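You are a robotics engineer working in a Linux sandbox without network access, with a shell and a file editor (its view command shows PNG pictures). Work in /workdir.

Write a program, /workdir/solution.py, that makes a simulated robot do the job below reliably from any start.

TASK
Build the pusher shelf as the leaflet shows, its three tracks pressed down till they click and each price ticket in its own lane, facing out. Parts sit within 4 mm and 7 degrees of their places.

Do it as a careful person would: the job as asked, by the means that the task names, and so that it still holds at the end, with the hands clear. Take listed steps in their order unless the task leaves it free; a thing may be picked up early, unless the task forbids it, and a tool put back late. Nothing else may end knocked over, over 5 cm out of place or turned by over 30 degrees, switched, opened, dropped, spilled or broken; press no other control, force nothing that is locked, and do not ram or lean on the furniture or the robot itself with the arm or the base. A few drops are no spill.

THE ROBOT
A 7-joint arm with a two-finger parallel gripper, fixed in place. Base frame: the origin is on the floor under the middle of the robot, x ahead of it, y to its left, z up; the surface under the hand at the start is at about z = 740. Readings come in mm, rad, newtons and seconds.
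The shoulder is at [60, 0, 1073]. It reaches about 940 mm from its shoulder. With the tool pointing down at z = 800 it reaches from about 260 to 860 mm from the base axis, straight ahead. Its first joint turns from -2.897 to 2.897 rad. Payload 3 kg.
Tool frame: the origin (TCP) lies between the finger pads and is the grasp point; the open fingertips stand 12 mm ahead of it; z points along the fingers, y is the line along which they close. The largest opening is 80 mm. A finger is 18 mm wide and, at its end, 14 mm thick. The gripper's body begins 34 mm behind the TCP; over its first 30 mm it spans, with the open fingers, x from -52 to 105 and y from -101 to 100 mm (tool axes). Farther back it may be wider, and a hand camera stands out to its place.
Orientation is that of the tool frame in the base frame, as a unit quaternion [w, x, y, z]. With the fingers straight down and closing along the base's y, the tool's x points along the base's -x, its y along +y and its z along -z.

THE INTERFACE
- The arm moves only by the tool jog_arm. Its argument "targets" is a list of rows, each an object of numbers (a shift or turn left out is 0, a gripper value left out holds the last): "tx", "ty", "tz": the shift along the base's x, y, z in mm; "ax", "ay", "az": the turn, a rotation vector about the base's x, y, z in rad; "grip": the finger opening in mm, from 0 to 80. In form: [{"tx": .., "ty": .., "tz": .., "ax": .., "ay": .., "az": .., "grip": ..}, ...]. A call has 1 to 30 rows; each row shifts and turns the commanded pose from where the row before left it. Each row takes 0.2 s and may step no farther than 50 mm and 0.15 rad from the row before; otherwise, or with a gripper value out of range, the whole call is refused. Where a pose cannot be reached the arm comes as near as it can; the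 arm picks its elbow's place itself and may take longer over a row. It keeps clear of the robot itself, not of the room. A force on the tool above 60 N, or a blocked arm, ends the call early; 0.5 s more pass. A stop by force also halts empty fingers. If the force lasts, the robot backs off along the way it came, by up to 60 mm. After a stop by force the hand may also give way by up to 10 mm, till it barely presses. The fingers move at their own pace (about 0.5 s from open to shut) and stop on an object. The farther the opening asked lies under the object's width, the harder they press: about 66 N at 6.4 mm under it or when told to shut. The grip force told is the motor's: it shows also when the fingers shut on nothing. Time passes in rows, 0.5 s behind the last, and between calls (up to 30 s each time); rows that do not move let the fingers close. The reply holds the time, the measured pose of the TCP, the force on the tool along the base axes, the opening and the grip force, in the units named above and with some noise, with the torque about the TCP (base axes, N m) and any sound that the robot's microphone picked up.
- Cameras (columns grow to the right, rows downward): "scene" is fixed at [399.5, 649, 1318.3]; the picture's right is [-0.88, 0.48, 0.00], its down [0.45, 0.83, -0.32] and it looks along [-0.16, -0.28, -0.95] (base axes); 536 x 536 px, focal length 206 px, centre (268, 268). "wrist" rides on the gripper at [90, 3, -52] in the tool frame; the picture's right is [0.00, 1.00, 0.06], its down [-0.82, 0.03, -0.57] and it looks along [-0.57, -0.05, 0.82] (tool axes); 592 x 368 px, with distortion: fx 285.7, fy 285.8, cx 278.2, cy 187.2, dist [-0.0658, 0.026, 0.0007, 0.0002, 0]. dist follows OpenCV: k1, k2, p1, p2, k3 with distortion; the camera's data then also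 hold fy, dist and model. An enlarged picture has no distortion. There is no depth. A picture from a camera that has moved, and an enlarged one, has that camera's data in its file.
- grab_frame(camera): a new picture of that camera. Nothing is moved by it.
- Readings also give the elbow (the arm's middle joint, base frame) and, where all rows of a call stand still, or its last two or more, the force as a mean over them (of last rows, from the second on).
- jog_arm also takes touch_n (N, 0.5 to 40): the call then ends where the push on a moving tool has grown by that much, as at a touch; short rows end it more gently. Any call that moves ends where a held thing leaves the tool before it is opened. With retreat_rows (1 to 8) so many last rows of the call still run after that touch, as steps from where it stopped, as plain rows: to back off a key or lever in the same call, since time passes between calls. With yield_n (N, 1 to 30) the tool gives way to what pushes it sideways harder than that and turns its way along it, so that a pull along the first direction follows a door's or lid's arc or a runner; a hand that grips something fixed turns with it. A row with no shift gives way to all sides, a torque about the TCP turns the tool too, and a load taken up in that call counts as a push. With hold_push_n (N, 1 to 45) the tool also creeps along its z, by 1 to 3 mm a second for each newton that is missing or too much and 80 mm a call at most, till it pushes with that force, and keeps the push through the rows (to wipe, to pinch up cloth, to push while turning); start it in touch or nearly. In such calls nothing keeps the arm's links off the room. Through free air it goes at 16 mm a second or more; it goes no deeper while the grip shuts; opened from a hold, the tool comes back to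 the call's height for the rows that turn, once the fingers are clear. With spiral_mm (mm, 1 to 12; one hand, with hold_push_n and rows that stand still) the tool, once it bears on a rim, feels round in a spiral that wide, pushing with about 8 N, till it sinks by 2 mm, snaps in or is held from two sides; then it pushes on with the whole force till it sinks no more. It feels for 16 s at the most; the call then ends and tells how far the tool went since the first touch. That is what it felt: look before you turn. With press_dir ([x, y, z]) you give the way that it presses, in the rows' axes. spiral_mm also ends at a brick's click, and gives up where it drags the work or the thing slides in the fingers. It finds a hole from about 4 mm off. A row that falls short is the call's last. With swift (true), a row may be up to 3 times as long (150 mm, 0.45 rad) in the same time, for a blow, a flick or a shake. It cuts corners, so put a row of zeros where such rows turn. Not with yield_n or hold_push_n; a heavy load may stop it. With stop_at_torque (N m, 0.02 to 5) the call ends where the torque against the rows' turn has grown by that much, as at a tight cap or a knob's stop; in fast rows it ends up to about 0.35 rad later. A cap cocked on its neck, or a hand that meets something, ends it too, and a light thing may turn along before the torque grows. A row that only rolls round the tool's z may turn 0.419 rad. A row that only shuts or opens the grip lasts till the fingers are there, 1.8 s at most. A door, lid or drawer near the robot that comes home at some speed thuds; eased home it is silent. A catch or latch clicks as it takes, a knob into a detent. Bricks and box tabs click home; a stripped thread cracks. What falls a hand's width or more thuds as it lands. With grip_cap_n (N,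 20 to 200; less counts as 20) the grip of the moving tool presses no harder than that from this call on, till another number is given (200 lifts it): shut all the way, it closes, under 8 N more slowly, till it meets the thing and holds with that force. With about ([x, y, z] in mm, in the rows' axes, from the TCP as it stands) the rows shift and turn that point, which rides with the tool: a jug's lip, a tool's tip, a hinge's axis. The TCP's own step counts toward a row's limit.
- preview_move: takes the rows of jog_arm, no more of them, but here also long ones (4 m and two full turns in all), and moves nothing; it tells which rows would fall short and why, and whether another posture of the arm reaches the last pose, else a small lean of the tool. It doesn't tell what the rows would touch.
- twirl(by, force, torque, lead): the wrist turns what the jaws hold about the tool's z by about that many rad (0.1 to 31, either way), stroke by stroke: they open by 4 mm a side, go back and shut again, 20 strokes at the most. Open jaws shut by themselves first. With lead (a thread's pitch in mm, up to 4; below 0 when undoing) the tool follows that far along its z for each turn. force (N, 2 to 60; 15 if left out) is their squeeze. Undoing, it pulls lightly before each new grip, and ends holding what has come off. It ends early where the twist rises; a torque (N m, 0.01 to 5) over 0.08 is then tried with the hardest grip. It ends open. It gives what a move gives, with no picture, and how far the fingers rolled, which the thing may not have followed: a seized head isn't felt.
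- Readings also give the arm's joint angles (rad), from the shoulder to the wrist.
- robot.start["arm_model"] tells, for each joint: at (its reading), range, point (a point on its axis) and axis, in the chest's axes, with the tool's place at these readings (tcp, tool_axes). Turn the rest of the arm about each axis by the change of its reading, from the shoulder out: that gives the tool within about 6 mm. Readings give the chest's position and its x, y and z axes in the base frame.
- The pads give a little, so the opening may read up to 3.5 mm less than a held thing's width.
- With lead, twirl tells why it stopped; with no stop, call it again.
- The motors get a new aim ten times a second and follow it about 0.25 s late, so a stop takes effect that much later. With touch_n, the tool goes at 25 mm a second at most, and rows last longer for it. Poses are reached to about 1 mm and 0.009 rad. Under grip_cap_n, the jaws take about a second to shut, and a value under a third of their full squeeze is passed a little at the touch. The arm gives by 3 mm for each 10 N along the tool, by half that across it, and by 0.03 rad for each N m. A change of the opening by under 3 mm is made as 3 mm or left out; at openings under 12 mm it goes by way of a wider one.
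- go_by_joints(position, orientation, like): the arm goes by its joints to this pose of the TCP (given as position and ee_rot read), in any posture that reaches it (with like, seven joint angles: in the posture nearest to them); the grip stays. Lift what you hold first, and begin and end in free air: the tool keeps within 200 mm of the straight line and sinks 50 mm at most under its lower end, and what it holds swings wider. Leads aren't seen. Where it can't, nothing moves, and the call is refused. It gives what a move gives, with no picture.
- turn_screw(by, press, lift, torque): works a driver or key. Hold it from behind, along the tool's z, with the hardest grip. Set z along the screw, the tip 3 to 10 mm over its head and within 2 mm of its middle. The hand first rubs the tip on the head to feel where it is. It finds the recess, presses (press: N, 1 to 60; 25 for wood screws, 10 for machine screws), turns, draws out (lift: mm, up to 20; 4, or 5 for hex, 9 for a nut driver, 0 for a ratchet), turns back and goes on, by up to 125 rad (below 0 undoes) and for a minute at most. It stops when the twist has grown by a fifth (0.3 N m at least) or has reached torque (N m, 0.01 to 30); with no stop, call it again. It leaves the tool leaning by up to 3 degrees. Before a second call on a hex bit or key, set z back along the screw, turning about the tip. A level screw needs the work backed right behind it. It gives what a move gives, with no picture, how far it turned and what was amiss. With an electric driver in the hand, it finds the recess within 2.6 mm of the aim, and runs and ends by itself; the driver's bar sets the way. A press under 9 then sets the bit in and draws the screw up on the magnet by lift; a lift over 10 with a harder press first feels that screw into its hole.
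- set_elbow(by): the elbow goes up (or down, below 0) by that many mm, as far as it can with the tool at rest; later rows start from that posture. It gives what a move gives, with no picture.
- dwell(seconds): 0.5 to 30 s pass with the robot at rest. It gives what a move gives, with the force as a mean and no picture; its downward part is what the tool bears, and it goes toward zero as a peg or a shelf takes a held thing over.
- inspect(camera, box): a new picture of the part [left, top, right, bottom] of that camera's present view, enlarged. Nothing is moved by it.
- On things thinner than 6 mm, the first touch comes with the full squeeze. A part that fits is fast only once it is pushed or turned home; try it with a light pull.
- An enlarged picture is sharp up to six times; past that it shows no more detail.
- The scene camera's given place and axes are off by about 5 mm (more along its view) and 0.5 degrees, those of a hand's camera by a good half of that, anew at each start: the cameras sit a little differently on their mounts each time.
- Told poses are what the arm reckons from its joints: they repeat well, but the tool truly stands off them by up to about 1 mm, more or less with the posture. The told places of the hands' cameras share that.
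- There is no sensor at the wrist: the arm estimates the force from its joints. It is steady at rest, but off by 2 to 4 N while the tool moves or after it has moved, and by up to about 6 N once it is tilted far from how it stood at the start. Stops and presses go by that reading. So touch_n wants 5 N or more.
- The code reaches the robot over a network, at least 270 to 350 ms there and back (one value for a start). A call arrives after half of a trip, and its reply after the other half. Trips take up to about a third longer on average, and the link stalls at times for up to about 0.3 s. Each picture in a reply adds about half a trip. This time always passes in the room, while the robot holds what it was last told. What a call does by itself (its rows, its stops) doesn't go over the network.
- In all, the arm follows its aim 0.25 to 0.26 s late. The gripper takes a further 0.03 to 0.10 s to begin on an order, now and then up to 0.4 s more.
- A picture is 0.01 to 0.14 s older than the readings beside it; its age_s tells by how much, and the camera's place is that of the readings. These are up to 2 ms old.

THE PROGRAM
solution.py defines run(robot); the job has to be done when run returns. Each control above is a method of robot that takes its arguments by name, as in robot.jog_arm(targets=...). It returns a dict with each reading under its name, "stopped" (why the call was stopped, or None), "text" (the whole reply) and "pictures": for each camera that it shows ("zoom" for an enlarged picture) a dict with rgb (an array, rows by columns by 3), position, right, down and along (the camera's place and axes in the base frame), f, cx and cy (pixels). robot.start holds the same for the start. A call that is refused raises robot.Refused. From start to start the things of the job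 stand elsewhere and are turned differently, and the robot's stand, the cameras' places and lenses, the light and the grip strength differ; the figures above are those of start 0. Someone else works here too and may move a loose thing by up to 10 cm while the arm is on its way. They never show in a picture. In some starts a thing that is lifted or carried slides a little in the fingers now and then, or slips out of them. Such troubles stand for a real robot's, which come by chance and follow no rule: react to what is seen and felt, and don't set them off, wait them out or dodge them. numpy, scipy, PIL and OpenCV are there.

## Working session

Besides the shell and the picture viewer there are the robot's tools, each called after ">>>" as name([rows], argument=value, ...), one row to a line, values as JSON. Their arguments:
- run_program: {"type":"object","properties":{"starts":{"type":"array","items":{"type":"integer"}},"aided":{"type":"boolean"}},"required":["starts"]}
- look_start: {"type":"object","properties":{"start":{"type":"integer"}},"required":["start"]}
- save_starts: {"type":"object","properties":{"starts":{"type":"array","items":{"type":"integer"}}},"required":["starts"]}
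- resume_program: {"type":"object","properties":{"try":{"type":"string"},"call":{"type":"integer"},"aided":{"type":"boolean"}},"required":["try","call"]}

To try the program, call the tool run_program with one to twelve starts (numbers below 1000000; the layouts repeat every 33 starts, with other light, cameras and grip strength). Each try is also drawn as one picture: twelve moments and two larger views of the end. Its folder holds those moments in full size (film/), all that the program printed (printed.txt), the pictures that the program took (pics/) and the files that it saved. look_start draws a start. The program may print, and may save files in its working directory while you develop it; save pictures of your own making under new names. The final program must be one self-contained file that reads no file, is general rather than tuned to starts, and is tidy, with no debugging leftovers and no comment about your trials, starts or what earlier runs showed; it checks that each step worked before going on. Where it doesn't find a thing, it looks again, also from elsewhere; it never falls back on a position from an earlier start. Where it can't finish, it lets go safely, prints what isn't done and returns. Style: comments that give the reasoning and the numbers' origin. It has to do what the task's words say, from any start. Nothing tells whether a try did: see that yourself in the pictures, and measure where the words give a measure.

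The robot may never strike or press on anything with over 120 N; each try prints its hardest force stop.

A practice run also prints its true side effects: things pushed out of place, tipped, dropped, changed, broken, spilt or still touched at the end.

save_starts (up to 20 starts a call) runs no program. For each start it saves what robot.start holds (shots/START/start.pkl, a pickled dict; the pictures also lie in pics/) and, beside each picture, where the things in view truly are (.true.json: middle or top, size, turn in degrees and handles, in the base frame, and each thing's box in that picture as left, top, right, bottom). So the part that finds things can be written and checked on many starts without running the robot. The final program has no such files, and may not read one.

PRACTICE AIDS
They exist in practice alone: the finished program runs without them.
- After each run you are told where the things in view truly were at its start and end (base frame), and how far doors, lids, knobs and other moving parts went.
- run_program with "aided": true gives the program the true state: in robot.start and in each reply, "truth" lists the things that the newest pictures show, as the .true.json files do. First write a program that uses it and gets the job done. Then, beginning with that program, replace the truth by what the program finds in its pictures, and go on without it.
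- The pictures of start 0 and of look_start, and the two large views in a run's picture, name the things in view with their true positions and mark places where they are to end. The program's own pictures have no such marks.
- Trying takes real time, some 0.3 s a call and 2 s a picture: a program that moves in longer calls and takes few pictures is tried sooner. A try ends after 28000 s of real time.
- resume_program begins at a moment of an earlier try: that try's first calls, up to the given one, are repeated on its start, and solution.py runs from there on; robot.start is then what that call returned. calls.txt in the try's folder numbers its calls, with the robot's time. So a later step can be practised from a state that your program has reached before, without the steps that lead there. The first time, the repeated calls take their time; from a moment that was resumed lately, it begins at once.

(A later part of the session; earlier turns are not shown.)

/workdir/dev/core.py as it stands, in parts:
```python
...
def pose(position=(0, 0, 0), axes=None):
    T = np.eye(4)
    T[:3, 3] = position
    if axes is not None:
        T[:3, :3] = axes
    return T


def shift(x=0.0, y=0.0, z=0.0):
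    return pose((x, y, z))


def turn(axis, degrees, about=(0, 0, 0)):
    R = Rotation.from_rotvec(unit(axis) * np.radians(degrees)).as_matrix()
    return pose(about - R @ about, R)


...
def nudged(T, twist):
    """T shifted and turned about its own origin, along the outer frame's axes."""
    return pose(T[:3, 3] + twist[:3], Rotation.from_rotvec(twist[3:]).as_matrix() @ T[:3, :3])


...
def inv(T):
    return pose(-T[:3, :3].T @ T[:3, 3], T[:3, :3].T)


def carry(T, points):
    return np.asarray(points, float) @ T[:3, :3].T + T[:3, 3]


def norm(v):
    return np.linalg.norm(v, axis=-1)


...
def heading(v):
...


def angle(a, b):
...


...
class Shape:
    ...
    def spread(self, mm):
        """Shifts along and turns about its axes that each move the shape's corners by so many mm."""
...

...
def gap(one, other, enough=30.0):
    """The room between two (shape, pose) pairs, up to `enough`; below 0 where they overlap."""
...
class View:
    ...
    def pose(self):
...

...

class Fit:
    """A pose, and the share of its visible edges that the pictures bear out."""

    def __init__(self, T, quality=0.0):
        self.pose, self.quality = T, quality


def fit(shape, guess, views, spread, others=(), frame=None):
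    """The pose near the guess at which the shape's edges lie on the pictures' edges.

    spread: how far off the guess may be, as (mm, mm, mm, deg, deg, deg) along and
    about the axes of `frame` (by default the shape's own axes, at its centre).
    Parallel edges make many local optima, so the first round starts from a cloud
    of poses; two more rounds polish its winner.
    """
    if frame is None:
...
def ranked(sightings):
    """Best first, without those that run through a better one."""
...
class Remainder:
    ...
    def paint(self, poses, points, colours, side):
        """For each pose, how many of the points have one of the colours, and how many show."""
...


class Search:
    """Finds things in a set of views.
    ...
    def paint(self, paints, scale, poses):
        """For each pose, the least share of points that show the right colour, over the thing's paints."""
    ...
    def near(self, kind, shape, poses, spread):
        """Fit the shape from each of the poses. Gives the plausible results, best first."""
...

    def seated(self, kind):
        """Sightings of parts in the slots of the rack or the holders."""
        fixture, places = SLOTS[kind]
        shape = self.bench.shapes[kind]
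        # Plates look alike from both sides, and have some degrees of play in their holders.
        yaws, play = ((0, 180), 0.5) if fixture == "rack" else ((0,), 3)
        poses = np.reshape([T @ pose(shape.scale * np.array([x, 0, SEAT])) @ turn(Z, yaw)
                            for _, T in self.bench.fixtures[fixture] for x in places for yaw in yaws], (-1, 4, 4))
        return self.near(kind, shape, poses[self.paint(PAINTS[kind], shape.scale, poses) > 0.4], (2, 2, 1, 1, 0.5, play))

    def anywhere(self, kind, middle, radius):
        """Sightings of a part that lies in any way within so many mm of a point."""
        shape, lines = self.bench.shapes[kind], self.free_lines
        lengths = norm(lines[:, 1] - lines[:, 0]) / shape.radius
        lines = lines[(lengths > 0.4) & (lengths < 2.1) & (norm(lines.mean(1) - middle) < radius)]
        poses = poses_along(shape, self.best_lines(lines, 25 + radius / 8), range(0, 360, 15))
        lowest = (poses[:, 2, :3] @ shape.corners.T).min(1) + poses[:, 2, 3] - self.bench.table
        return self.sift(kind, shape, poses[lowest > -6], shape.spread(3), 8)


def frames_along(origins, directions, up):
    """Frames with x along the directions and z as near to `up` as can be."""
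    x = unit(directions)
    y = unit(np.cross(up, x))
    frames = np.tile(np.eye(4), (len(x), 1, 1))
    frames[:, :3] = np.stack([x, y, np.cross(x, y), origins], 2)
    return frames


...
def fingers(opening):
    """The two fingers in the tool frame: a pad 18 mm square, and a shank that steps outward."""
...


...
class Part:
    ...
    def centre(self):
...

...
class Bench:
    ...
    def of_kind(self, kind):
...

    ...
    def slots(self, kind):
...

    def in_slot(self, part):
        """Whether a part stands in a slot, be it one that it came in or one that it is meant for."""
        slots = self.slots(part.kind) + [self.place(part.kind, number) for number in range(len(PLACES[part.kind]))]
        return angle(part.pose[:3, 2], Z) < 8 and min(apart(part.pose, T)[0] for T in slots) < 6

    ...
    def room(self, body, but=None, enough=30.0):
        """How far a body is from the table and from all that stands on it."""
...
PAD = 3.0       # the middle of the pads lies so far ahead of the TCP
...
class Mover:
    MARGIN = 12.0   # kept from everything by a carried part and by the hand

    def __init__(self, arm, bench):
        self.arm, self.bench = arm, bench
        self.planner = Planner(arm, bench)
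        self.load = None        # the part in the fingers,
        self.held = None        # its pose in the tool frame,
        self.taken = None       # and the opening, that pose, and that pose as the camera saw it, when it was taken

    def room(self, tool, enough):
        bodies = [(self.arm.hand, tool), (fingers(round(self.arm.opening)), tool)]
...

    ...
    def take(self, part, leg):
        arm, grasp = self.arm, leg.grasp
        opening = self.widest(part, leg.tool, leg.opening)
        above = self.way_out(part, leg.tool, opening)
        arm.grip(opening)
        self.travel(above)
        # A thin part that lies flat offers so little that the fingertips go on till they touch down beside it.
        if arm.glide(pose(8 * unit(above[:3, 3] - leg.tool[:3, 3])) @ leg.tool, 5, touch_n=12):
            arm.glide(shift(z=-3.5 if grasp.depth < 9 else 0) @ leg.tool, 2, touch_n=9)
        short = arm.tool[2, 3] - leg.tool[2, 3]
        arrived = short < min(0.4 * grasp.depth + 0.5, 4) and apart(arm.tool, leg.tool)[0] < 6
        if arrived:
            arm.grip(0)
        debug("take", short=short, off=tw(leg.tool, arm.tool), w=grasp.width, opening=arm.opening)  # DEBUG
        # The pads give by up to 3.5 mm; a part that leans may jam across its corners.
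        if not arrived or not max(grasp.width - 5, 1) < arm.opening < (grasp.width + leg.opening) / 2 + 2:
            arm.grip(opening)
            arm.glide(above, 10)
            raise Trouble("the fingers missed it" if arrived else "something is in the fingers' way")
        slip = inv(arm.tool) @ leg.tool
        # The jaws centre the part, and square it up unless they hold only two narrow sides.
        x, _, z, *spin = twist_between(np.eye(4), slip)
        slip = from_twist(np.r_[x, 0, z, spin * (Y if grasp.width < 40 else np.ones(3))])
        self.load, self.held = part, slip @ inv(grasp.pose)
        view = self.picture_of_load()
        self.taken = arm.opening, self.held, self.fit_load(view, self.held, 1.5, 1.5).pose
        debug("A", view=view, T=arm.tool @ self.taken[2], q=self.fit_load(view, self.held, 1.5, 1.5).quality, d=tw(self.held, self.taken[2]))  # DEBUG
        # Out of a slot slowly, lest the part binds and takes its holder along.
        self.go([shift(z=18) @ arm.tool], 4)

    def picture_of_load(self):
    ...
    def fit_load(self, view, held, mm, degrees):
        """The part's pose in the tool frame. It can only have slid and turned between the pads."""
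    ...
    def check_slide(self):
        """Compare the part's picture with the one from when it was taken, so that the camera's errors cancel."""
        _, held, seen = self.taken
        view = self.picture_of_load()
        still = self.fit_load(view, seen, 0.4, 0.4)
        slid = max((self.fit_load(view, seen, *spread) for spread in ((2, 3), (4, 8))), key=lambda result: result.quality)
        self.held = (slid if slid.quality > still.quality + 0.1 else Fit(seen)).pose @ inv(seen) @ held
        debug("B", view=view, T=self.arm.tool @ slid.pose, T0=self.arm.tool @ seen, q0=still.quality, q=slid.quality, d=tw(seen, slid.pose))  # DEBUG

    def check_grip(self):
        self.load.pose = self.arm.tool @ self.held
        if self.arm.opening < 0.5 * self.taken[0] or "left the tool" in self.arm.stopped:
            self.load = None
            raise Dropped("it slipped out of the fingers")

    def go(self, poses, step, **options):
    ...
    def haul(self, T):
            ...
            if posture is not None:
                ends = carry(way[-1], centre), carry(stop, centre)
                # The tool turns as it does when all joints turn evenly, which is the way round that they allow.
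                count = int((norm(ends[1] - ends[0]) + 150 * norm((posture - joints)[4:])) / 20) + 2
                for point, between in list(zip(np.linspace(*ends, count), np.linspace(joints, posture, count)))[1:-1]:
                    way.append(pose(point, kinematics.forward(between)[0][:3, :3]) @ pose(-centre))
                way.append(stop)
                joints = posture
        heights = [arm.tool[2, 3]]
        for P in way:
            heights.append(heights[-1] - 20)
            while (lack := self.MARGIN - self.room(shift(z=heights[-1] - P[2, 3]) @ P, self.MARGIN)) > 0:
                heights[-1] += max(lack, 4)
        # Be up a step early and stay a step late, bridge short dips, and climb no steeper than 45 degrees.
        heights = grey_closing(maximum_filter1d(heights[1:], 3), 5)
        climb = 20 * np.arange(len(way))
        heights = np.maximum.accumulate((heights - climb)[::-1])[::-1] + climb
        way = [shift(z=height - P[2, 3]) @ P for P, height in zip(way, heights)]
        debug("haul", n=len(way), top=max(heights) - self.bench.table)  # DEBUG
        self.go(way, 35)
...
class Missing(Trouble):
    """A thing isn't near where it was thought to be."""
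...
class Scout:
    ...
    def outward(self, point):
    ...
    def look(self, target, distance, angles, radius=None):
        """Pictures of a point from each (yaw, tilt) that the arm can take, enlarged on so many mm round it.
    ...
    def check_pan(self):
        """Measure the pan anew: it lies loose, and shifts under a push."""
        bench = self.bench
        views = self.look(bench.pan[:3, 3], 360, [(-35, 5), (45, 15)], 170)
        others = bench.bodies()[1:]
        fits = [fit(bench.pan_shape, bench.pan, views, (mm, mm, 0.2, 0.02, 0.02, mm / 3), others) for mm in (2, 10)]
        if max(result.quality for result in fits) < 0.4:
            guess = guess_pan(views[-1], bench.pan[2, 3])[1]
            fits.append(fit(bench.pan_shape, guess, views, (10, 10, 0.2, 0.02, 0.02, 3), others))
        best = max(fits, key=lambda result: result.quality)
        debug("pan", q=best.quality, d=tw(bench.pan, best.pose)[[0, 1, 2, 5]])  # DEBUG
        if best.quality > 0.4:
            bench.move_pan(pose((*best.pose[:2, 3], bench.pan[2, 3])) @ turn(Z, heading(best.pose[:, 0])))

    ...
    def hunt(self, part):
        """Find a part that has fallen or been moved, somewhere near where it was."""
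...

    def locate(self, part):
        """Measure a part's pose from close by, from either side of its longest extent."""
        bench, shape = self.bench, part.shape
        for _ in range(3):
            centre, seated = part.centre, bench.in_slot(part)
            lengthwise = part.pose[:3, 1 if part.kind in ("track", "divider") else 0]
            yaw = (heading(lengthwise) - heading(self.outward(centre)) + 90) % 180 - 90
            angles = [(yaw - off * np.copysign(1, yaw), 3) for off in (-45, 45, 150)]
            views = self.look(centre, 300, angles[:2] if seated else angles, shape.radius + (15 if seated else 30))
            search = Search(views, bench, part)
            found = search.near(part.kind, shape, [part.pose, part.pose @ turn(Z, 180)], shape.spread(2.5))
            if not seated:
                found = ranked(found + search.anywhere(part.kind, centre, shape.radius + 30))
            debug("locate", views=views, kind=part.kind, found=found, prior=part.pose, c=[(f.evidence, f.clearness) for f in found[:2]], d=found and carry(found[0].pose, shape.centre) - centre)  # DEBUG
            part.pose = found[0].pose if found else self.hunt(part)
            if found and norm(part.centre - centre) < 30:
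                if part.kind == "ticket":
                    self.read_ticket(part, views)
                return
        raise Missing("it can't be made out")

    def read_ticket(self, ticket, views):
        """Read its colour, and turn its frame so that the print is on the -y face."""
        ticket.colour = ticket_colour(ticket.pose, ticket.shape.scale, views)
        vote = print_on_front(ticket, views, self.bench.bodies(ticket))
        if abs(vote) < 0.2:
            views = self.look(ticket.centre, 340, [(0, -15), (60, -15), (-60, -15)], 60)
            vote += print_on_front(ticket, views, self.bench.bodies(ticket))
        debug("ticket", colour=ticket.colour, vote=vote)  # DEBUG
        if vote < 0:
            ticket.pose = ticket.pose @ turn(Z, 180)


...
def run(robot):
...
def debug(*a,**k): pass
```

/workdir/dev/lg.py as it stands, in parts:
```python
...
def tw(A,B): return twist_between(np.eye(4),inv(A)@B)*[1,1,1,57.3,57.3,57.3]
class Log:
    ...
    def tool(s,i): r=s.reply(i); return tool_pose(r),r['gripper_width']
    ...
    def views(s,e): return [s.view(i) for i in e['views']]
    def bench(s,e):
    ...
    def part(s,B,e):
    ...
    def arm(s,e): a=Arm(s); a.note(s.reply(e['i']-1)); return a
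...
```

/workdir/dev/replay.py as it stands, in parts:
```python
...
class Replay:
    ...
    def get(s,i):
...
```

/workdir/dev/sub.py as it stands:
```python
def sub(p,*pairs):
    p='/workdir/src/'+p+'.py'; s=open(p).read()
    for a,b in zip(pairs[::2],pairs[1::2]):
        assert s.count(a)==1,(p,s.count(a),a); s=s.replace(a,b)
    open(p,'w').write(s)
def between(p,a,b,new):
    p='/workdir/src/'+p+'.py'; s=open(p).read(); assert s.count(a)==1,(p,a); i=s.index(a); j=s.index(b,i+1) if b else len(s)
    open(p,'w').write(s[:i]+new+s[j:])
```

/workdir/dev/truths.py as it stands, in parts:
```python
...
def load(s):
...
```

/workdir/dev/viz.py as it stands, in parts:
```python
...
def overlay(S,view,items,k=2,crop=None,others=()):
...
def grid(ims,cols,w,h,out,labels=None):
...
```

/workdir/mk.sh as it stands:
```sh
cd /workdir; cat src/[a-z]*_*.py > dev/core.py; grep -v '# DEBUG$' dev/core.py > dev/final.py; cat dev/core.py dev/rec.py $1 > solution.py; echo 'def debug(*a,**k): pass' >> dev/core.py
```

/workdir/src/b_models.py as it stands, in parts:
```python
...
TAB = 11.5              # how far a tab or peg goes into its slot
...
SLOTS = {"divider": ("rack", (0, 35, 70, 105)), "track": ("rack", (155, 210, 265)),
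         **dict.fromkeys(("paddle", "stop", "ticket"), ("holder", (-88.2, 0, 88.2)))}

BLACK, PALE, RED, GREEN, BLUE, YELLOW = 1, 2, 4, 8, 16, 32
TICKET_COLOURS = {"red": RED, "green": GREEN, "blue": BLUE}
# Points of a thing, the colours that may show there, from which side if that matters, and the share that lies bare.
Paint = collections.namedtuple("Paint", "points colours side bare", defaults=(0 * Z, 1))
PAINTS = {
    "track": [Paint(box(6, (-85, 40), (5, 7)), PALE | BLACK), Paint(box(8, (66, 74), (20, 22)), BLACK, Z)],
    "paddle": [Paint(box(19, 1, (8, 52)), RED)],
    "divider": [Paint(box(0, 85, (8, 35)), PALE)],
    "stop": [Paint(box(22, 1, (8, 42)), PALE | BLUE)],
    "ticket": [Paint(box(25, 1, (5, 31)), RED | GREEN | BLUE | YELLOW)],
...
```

```bash
cd /workdir; python dev/see.py 13:1 95 99 104 101.01; sed -n 4,12p runs/013_start1/ev.txt; cat > /tmp/x.py <<'E'
import sys; sys.path.insert(0,'dev')
from lg import *
L=Log('13:1')
for n in (15,96,102,107,116):
    B=L.bench(L.ev[n]); print(n,[(p.centre.round(),round(heading(p.pose[:,0]))) for p in B.of_kind('divider')], heading(B.fixtures['rack'][0][1][:,0]))
E
python /tmp/x.py | sed 's/array//g'
```

```text
3@42 rack c=((305,0.14))
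4@42 holder c=((72,0.29),(68,0.29))
5@42 holder c=((68,0.29),(51,0.26))
6@42 holder c=((51,0.26))
7@42 found divider c=((73,0.23),(65,0.20),(63,0.19),(62,0.18))
8@42 found paddle c=((24,0.22),(24,0.22),(22,0.21))
9@42 found ticket c=((32,0.25),(28,0.25),(25,0.24))
10@42 found stop c=((24,0.20),(23,0.18),(19.65,0.19))
11@42 found track c=((64,0.21),(55,0.19))
15 [(([604., 326., 797.]), 102), (([597., 361., 797.]), 102), (([582., 430., 797.]), 102), (([590., 395., 797.]), 102)] 102.11291744642578
96 [(([692.,   6., 801.]), -77), (([597., 361., 796.]), 102), (([582., 430., 797.]), 102), (([590., 395., 797.]), 102)] 102.11291744642578
102 [(([692.,   6., 801.]), -77), (([597., 361., 796.]), 102), (([582., 430., 797.]), 102), (([591., 388., 796.]), 102)] 102.11291744642578
107 [(([692.,   6., 801.]), -77), (([597., 361., 796.]), 102), (([583., 422., 796.]), 102), (([591., 388., 796.]), 102)] 102.11291744642578
116 [(([692.,   6., 801.]), -77), (([597., 361., 796.]), 102), (([673.,  89., 801.]), -77), (([591., 388., 796.]), 102)] 102.11291744642578
```

View /tmp/a.png

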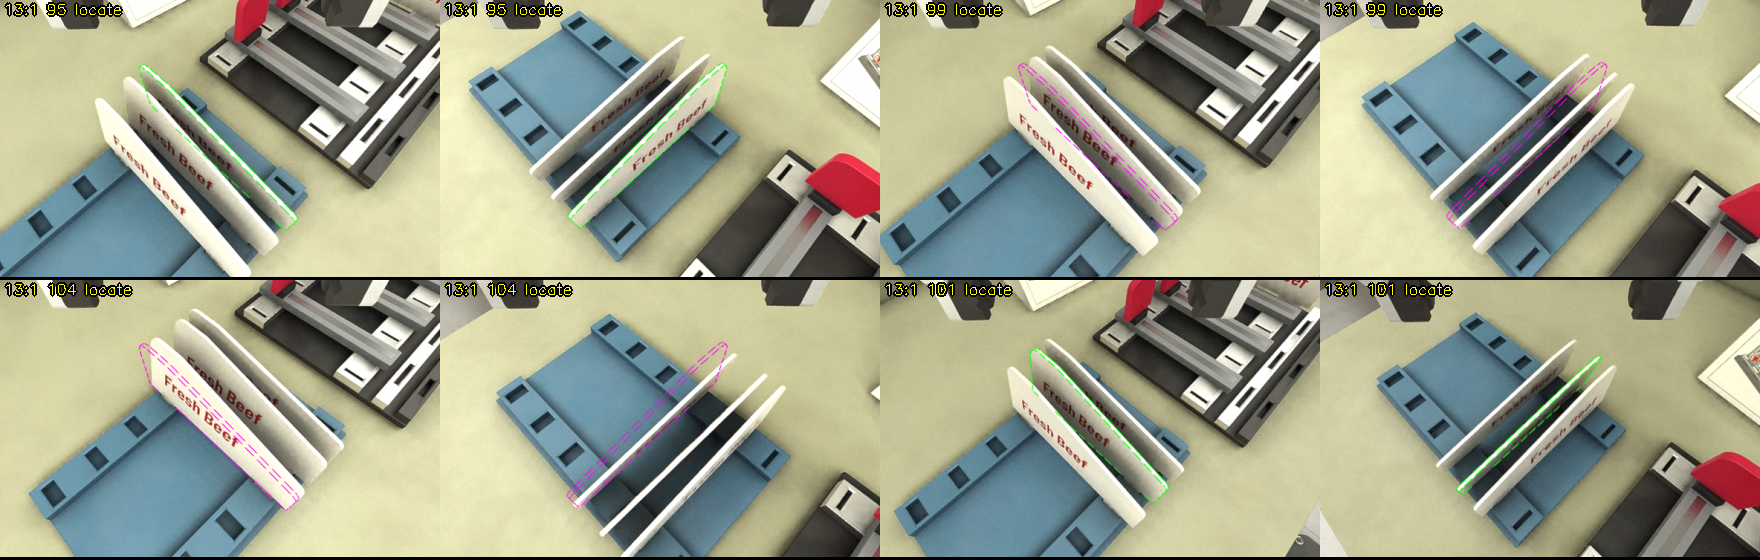

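```bash
cd /workdir; sed -n 117,122p runs/013_start1/ev.txt | cut -c1-120; cat > /tmp/x.py <<'E'
import sys; sys.path.insert(0,'dev')
from lg import *
L=Log('13:1')
for i in range(299,310):
    n,k,o=L.log[i]
    if 'position' in o: print(i,n,len(k.get('targets',[])),o['time'],np.array(o['position']),np.array(o['ft_force']),o['gripper_width'],(o['stopped'] or '')[:90],o.get('heard'))
for n in (120,):
    B=L.bench(L.ev[n]); print(n,[(p.centre.round(),round(heading(p.pose[:,0]))) for p in B.of_kind('divider')])
E
python /tmp/x.py | sed 's/array//g'
```

```text
116@372 locate kind=divider c=((27,0.27)) d=[-0.0 -0.0 0.4]
117@372 plan part=divider way=4:12>12s(1) 4:0>0s(0)
118@378 take short=0.45 off=[-0.4 -0.5 -0.5 0.5 -0.1 -0.0] w=4.04 opening=3.70
119@379 A q=0.95 d=[0.0 0.4 -0.4 0.1 -0.1 0.0]
120@380 haul n=4 top=97
121@382 B q0=0.94 q=0.95 d=[0.0 0.3 -0.5 0.3 -0.0 -0.0]
300 go_by_joints 0 634.3 [ 573.2  324.9 1011.6] [-0.3  0.3  0.4] 80.1  None
302 jog_arm 1 636.8 [ 573.2  324.7 1011.5] [-0.3  0.6  0.3] 21.1  None
303 go_by_joints 0 638.9 [606.6 364.1 901.6] [-0.7 -0.4  2.3] 21.1  None
304 jog_arm 3 640.6 [607.  362.3 870.9] [-0.7  0.6  0.7] 21.1  None
305 jog_arm 9 643.1 [607.7 363.6 844.4] [0.1 0.3 1.6] 21.1 stopped in row 9: the force on the tool changed by as much as was asked; the commanded pos None
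306 jog_arm 1 644.1 [607.8 363.6 844.4] [-0.1  0.2  1. ] 21.1  None
307 jog_arm 3 645.5 [606.6 363.3 869.6] [ 0.4 -0.4 -0.2] 21.1  None
308 jog_arm 2 646.8 [606.3 362.8 901.9] [-0.2  0.  -0.1] 21.1  None
309 go_by_joints 0 649.0 [ 554.1  419.1 1012.2] [-0.5 -0.6 -0.2] 21.1  None
120 [(([692.,   6., 801.]), -77), (([596., 361., 814.]), 102), (([673.,  89., 801.]), -77), (([591., 388., 796.]), 102)]
```

```bash
cd /workdir; sed -n '114,116p;123,145p' runs/013_start1/ev.txt | grep -v -E " (A|B|haul) " | cut -c1-120; python dev/see.py 13:1 116 106
```

```text
113@364 pan q=0.87 d=[-0.1 0.2 -0.0 0.0]
114@368 locate kind=divider c=((19.40,0.18)) d=[-1.6 -0.5 -1.1]
115@368 placed d=[-0.0 -0.7 -1.4 -0.1 0.1 0.0]
122@385 lower d=[0.5 -0.9 0.6 0.1 -0.0 0.1]
123@393 pan q=0.87 d=[0.1 -0.2 0.0 -0.0]
124@397 locate kind=divider c=((35,0.31)) d=[0.1 -0.0 -1.0]
125@397 plan part=divider way=4:0>0s(0)
126@403 take short=-0.34 off=[-0.4 -0.4 -0.1 0.4 0.2 -0.1] w=4.04 opening=4.10
130@411 lower d=[-0.3 0.1 -1.7 -0.2 -0.3 0.1]
131@419 pan q=0.89 d=[-0.2 0.1 0.0 0.0]
132@423 locate kind=divider c=((19.48,0.18)) d=[-0.6 -0.8 0.6]
133@423 placed d=[0.4 -0.6 -1.0 -0.1 0.1 -0.1]
134@429 locate kind=divider c=((48,0.29)) d=[0.2 -0.1 -0.1]
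135@429 plan part=divider way=4:11>0s(0)
136@435 take short=-0.19 off=[-0.2 -0.6 -0.1 -0.0 0.1 0.0] w=4.04 opening=4.10
140@443 lower d=[-0.2 0.9 -0.6 0.0 0.1 0.0]
141@451 pan q=0.92 d=[-0.0 0.1 -0.0 0.0]
142@455 locate kind=divider c=((27,0.24)) d=[-1.6 -0.3 -0.7]
143@455 placed d=[-0.2 -1.0 -1.3 -0.1 0.1 0.0]
144@459 locate kind=stop c=((15.91,0.28)) d=[0.4 0.2 -2.1]
```

View /tmp/a.png

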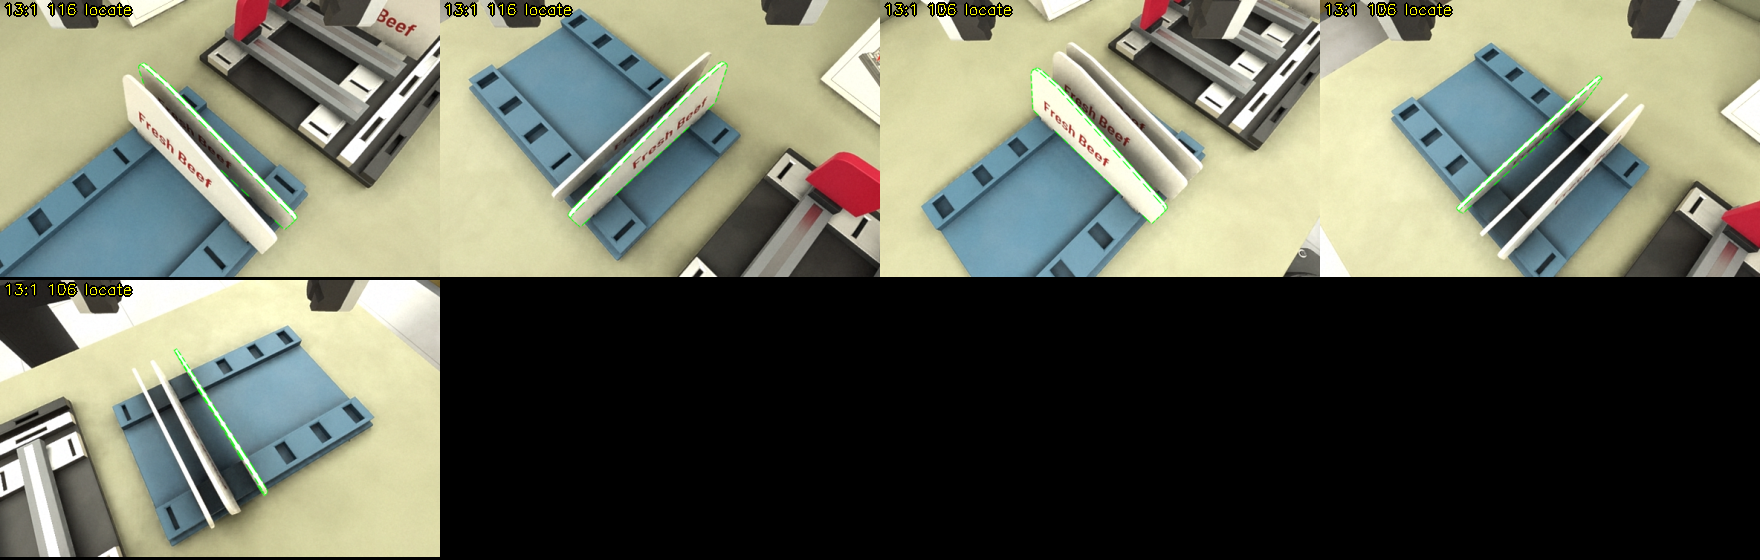

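```bash
cd /workdir; cat > /tmp/x.py <<'E'
import sys; sys.path.insert(0,'dev')
from lg import *
L=Log('13:1'); B0=L.bench(L.ev[15]); B1=L.bench(L.ev[107])
for a,b in zip(B0.of_kind('divider')[2:],B1.of_kind('divider')[2:]): print(tw(a.pose,b.pose))
sh=B0.shapes['divider']
for e in L.ev[14:97]:
    if e['name'] in('locate','A','B'):
        vs=L.views(e); print(e['i'],e['name'],e.get('kind') or e['load'],['%.2f'%fit(sh,B.of_kind('divider')[k].pose,vs,[.3]*6).quality for k in(2,3) for B in(B0,B1)],end='; ')
    if e['name'] in('plan','haul'): print(e.get('way'),e.get('top'))
E
python /tmp/x.py | tr -d "'" | cut -c1-200
```

```text
[ -0.8   1.1  -0.8  -0.1 -11.    0.1]
[ -0.8  -0.1  -0.5   0.  -11.1   0.1]
48 locate track [0.63, 0.48, 0.51, 0.34]; 12:13>12f(1) 19:38>52s(5) None
55 A track [0.00, 0.00, 0.00, 0.00]; None 154.2533370086271
60 B track [0.00, 0.00, 0.00, 0.00]; 77 locate track [0.15, 0.25, 0.13, 0.19]; 19:38>52s(5) None
84 A track [0.39, 0.44, 0.44, 0.33]; None 182.18292834754936
87 B track [0.00, 0.00, 0.00, 0.00]; 102 locate track [0.00, 0.00, 0.00, 0.00]; 113 locate track [0.32, 0.82, 0.31, 0.63]; 19:0>0s(0) None
120 A track [0.37, 0.68, 0.20, 0.00]; None 155.28925486086632
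124 B track [0.00, 0.00, 0.00, 0.00]; 139 locate track [0.24, 0.36, 0.18, 0.20]; 150 locate track [0.48, 0.84, 0.41, 0.67]; 19:10>10s(0) None
157 A track [0.00, 0.00, 0.00, 0.00]; None 156.04818265078063
161 B track [0.00, 0.00, 0.00, 0.00]; 176 locate track [0.27, 0.36, 0.33, 0.44]; 187 locate paddle [0.00, 0.00, 0.00, 0.00]; 53:1>0s(0) None
194 A paddle [0.00, 0.00, 0.00, 0.00]; None 121.28720665296748
198 B paddle [0.00, 0.00, 0.00, 0.00]; 212 locate paddle [0.00, 0.00, 0.00, 0.00]; 216 locate paddle [0.00, 0.00, 0.00, 0.00]; 53:1>0s(0) None
223 A paddle [0.00, 0.00, 0.00, 0.00]; None 119.09770389337291
226 B paddle [0.00, 0.00, 0.00, 0.00]; 240 locate paddle [0.00, 0.00, 0.00, 0.00]; 244 locate paddle [0.00, 0.00, 0.00, 0.00]; 53:1>0s(0) None
251 A paddle [0.00, 0.00, 0.00, 0.00]; None 127.75678110465503
254 B paddle [0.00, 0.00, 0.00, 0.00]; 268 locate paddle [0.00, 0.00, 0.00, 0.00]; 272 locate divider [0.39, 0.79, 0.47, 0.74]; 4:0>0s(0) None
279 A divider [0.17, 0.32, 0.15, 0.44]; None 186.46135016959386
283 B divider [0.00, 0.00, 0.00, 0.00]; 298 locate divider [0.00, 0.00, 0.25, 0.11]; 302 locate divider [0.41, 0.83, 0.45, 0.80]; 4:0>0s(0) None
```

```bash
cd /workdir; sed -n 16,34p runs/013_start1/ev.txt | cut -c1-100; cat > /tmp/x.py <<'E'
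import sys; sys.path.insert(0,'dev')
from lg import *
L=Log('13:1'); B=L.bench(L.ev[15]); arm=L.arm(L.ev[15]); D=B.of_kind('divider')[2:]; sh=B.shapes['track']
held=None; A={e['i']:e for e in L.ev if e['name']=='A'}
for i in range(48,114):
    n,k,o=L.log[i]
    if i in A: held=inv(L.tool(i-1)[0])@A[i]['T']
    if n!='jog_arm': continue
    T,w=L.tool(i-1)
    if 'grip' in k['targets'][0]:
        if k['targets'][0]['grip']>0: held=None
        continue
    m=[99,99,99]
    for r in k['targets']:
        for _ in range(3):
            T=nudged(T,np.array([r.get(a,0) for a in('tx','ty','tz','ax','ay','az')])/3)
            for d in D:
                m[0]=gap((arm.hand,T),d.body,m[0]); m[1]=gap((fingers(round(w)),T),d.body,m[1])
                if held is not None: m[2]=gap((sh,T@held),d.body,m[2])
    if min(m)<60: print(i,len(k['targets']),np.array(m),np.array(o['ft_force']),o.get('heard'))
E
python /tmp/x.py | tr -d "'" | cut -c1-200
```

```text
15@48 plan part=track way=12:13>12f(1) 19:38>52s(5)
16@54 take short=0.01 off=[0.3 -0.8 0.3 0.1 0.3 0.1] w=12.13 opening=12.10
17@55 A q=0.88 d=[1.2 0.3 0.1 -0.0 0.0 -0.4]
18@56 haul n=62 top=154
19@60 B q0=0.47 q=0.49 d=[-0.6 -3.1 0.1 0.0 0.1 -7.1]
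20@63 lower d=[13.5 -0.3 -0.5 -0.0 -0.0 0.1]
21@71 pan q=0.83 d=[0.0 0.1 -0.2 -0.0]
22@77 locate kind=track c=((40,0.18)) d=[-0.9 -2.5 -15.0]
23@77 plan part=track way=19:38>52s(5)
24@83 take short=-0.40 off=[-0.4 0.1 0.6 -0.2 0.0 0.1] w=19.41 opening=19.60
25@84 A q=0.97 d=[0.7 -0.2 -1.5 0.0 -0.5 0.0]
26@85 haul n=28 top=182
27@87 B q0=0.96 q=0.97 d=[0.2 -0.2 -0.1 -0.1 0.4 0.0]
28@90 lower d=[-0.9 -0.1 0.7 -0.4 0.3 0.1]
29@98 pan q=0.86 d=[0.0 0.1 -0.1 -0.0]
30@102 locate kind=track c=((28,0.23)) d=[0.2 -0.9 -0.8]
31@102 placed d=[-0.0 -0.2 -0.1 -0.2 0.1 -0.2]
32@106 click ok=True z=-1.03
33@113 locate kind=track c=((24,0.20)) d=[-0.0 0.1 -1.2]
56 30 [32.4 20.  15.6] [0.  0.5 1.2] None
57 30 [79.8 57.6 15.9] [-0.8  1.   0.8] None
```

```bash
cd /workdir; python dev/see.py 13:1 14.0 17 19 22.0; grep -h " B " runs/01[23]*/ev.txt | awk '{split($3,a,"="); if (a[2]<0.75) print}' | cut -c1-90;  grep -c " B " runs/01[23]*/ev.txt | tr '\n' ' '
```

```text
174@520 B q0=0.68 q=0.92 d=[0.4 0.1 1.8 -3.1 0.1 -0.1]
19@60 B q0=0.47 q=0.49 d=[-0.6 -3.1 0.1 0.0 0.1 -7.1]
38@124 B q0=0.74 q=0.84 d=[3.0 0.1 -2.6 0.2 -1.0 0.0]
182@540 B q0=0.66 q=0.91 d=[0.3 -1.6 0.4 -3.0 -0.1 -0.0]
38@124 B q0=0.72 q=0.81 d=[2.2 0.4 -1.2 -0.0 -0.1 0.0]
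runs/012_start3/ev.txt:17 runs/012_start7/ev.txt:0 runs/013_start0/ev.txt:17 runs/013_start1/ev.txt:19 runs/013_start12/ev.txt:17 runs/013_start26/ev.txt:0 runs/013_start7/ev.txt:18 runs/013_start9/ev.txt:17 
```

View /tmp/a.png

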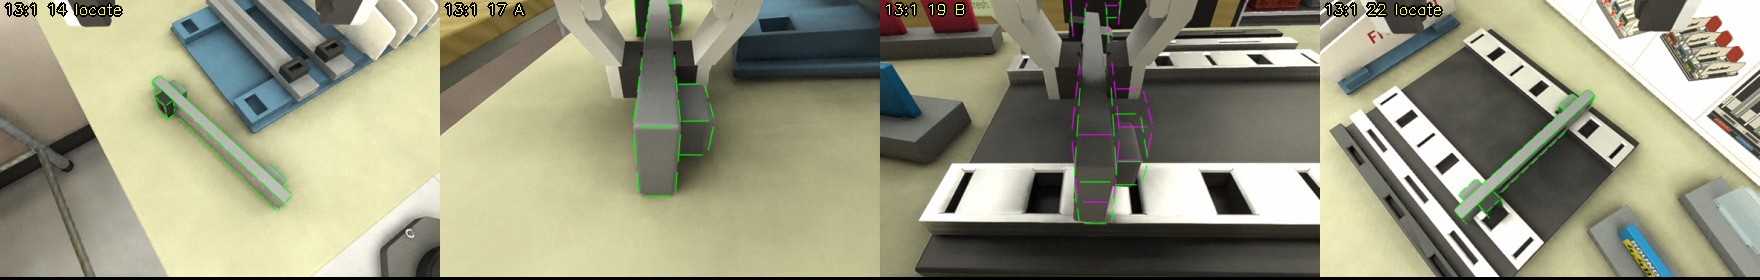

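```bash
cd /workdir/dev && python - <<'E'
from sub import *
sub('g_move','''    MARGIN = 12.0   # kept from everything by a carried part and by the hand

''','',
'''        heights = [arm.tool[2, 3]]
''','''        # Room for the arm's cutting of corners, and for the part's tipping by 10 degrees in the fingers.
        margin, heights = 10 + 0.17 * shape.radius, [arm.tool[2, 3]]
''','''(lack := self.MARGIN - self.room(shift(z=heights[-1] - P[2, 3]) @ P, self.MARGIN))''','''(lack := margin - self.room(shift(z=heights[-1] - P[2, 3]) @ P, margin))''',
'''self.fit_load(view, self.held, 1.5, 1.5).pose
        debug("A", view=view, T=arm.tool @ self.taken[2], q=self.fit_load(view, self.held, 1.5, 1.5).quality, d=tw(self.held, self.taken[2]))''',
'''self.fit_load(view, self.held, 1.5, 1.5)
        debug("A", view=view, T=arm.tool @ self.taken[2].pose, q=self.taken[2].quality, d=tw(self.held, self.taken[2].pose))''',
'''that pose, and that pose as the camera saw it, when''','''that pose, and the camera's fit of it, when''')
between('g_move','        _, held, seen = self.taken','    def check_grip','''        _, held, seen = self.taken
        view = self.picture_of_load()
        still = self.fit_load(view, seen.pose, 0.4, 0.4)
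        slid = best_fit(self.fit_load(view, seen.pose, *spread) for spread in ((2, 3), (4, 8)))
        # So near the camera a fit reaches only some mm, and a longer slide has to be searched for.
        for x, z, degrees in sorted(itertools.product((0, -8, 8), (0, 7, -7), range(-24, 25, 6)), key=norm):
            if slid.quality < seen.quality - 0.12:
                guess = shift(x, 0, z) @ turn(Y, degrees, PAD * Z) @ seen.pose
                slid = best_fit([slid, self.fit_load(view, self.fit_load(view, guess, 3, 3).pose, 1.5, 1.5)])
        self.held = (slid if slid.quality > still.quality + 0.1 else seen).pose @ inv(seen.pose) @ held
        debug("B", view=view, T=self.arm.tool @ slid.pose, T0=self.arm.tool @ seen.pose, q0=still.quality, q=slid.quality, d=tw(seen.pose, slid.pose))  # DEBUG

''')
between('c_fit','class Fit:','def fit(','''# A pose, and the share of its visible edges that the pictures bear out.
Fit = collections.namedtuple("Fit", "pose quality", defaults=[0.0])


def best_fit(fits):
    return max(fits, key=lambda result: result.quality)


''')
sub('h_look','''        views = self.look(bench.pan[:3, 3], 360, [(-35, 5), (45, 15)], 170)
''','''        # From over its middle lane, the rails show between the dividers.
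        yaw = heading(bench.pan[:, 1]) - heading(self.outward(bench.pan[:3, 3]))
        views = self.look(bench.pan[:3, 3], 360, [(yaw, 5), (yaw + 45, 26)], 170)
''','if max(result.quality for result in fits) < 0.4:','if best_fit(fits).quality < 0.4:','max(fits, key=lambda result: result.quality)','best_fit(fits)')
between('h_look','    def locate','    def read_ticket','''    def locate(self, part):
        """Measure a part's pose from close by, from either side of its longest extent."""
        bench, shape = self.bench, part.shape
        for _ in range(3):
            centre, seated = part.centre, bench.in_slot(part)
            yaw = (heading(part.pose[:3, :3] @ SLOT_AXES[part.kind]) - heading(self.outward(centre)) + 90) % 180 - 90
            angles = [(yaw - off * np.copysign(1, yaw), 3) for off in (-45, 45, 150)]
            views = self.look(centre, 300, angles[:2] if seated else angles, shape.radius + (15 if seated else 30))
            search = Search(views, bench, part)
            found = search.near(part.kind, shape, leanings(part.kind, part.pose) + [part.pose @ turn(Z, 180)], shape.spread(2.5))
            if not seated:
                found = ranked(found + search.anywhere(part.kind, centre, shape.radius + 30))
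            debug("locate", views=views, kind=part.kind, found=found, prior=part.pose, c=[(f.evidence, f.clearness) for f in found[:2]], d=found and carry(found[0].pose, shape.centre) - centre)  # DEBUG
            part.pose = found[0].pose if found else self.hunt(part)
            if found and norm(part.centre - centre) < 30:
                if part.kind == "ticket":
                    self.read_ticket(part, views)
                self.check_neighbours(part, views)
                return
        raise Missing("it can't be made out")

    def check_neighbours(self, part, views):
        """A loose part beside it may have come to lean into the fingers' way."""
        for other in self.bench.parts:
            if other is not part and other.place is None and gap(other.body, part.body, 40) < 40:
                found = Search(views, self.bench, other).near(other.kind, other.shape, leanings(other.kind, other.pose), other.shape.spread(1.5))
                debug("neighbour", c=[(f.evidence, f.clearness) for f in found], d=found and tw(other.pose, found[0].pose))  # DEBUG
                if found:
                    other.pose = found[0].pose

''')
sub('b_models','''(-88.2, 0, 88.2)))}
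''','''(-88.2, 0, 88.2)))}
# The way that a part's slots run. Those of the rack and the holders let it lean about that by so many degrees.
SLOT_AXES = {"track": Y, "divider": Y, "paddle": X, "stop": X, "ticket": X}
LEAN = 11.0
''')
between('d2_search','    def seated','    def anywhere','''    def seated(self, kind):
        """Sightings of parts in the slots of the rack or the holders."""
        shape = self.bench.shapes[kind]
        # Plates look alike from both sides, and have some degrees of play in their holders.
        yaws, play = ((0, 180), 0.5) if SLOTS[kind][0] == "rack" else ((0,), 3)
        poses = np.reshape([leanings(kind, T @ turn(Z, yaw)) for T in self.bench.slots(kind) for yaw in yaws], (-1, 4, 4))
        return self.near(kind, shape, poses[self.paint(PAINTS[kind], shape.scale, poses) > 0.4], (2, 2, 1, 1, 0.5, play))

''')
sub('d2_search','def frames_along(','''def leanings(kind, T):
    return [T @ turn(SLOT_AXES[kind], degrees, -TAB / 2 * Z) for degrees in (0, LEAN, -LEAN)]


def frames_along(''')
sub('f_plan','angle(part.pose[:3, 2], Z) < 8 and','angle(part.pose[:3, 2], Z) < LEAN + 3 and')
E
cd ..; sh mk.sh; cat > /tmp/x.py <<'E'
import sys; sys.path.insert(0,'dev')
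from lg import *
for nm,a,b in(('13:1',17,19),):
    L=Log(nm); A=L.ev[a]; e=L.ev[b]; B=L.bench(e); arm=L.arm(e); m=Mover(arm,B); m.load=L.part(B,e)
    h=inv(L.tool(A['i']-1)[0])@A['T']; m.held=h; m.taken=0,h,Fit(h,A['q']); m.picture_of_load=lambda:L.views(e)[0]
    S.debug=lambda n,**k:print(k['q0'],k['q'],k['d']); S.tw=tw
    t=time.time(); m.check_slide(); print(time.time()-t)
    grid([overlay(S,L.views(e)[0],[(m.load.shape,arm.tool@m.held)],1)],1,440,280,'/tmp/a.png',[''])
E
python /tmp/x.py
```

```text
0.472029663063815 0.7650989221001351 [-10.5   1.2   0.1  -0.1  -0.1  26. ]
2.0410406589508057
```

```bash
cd /workdir; sed -i 's/range(-24, 25, 6)/range(-36, 37, 6)/' src/g_move.py; sh mk.sh
```

```text
(no output)
```

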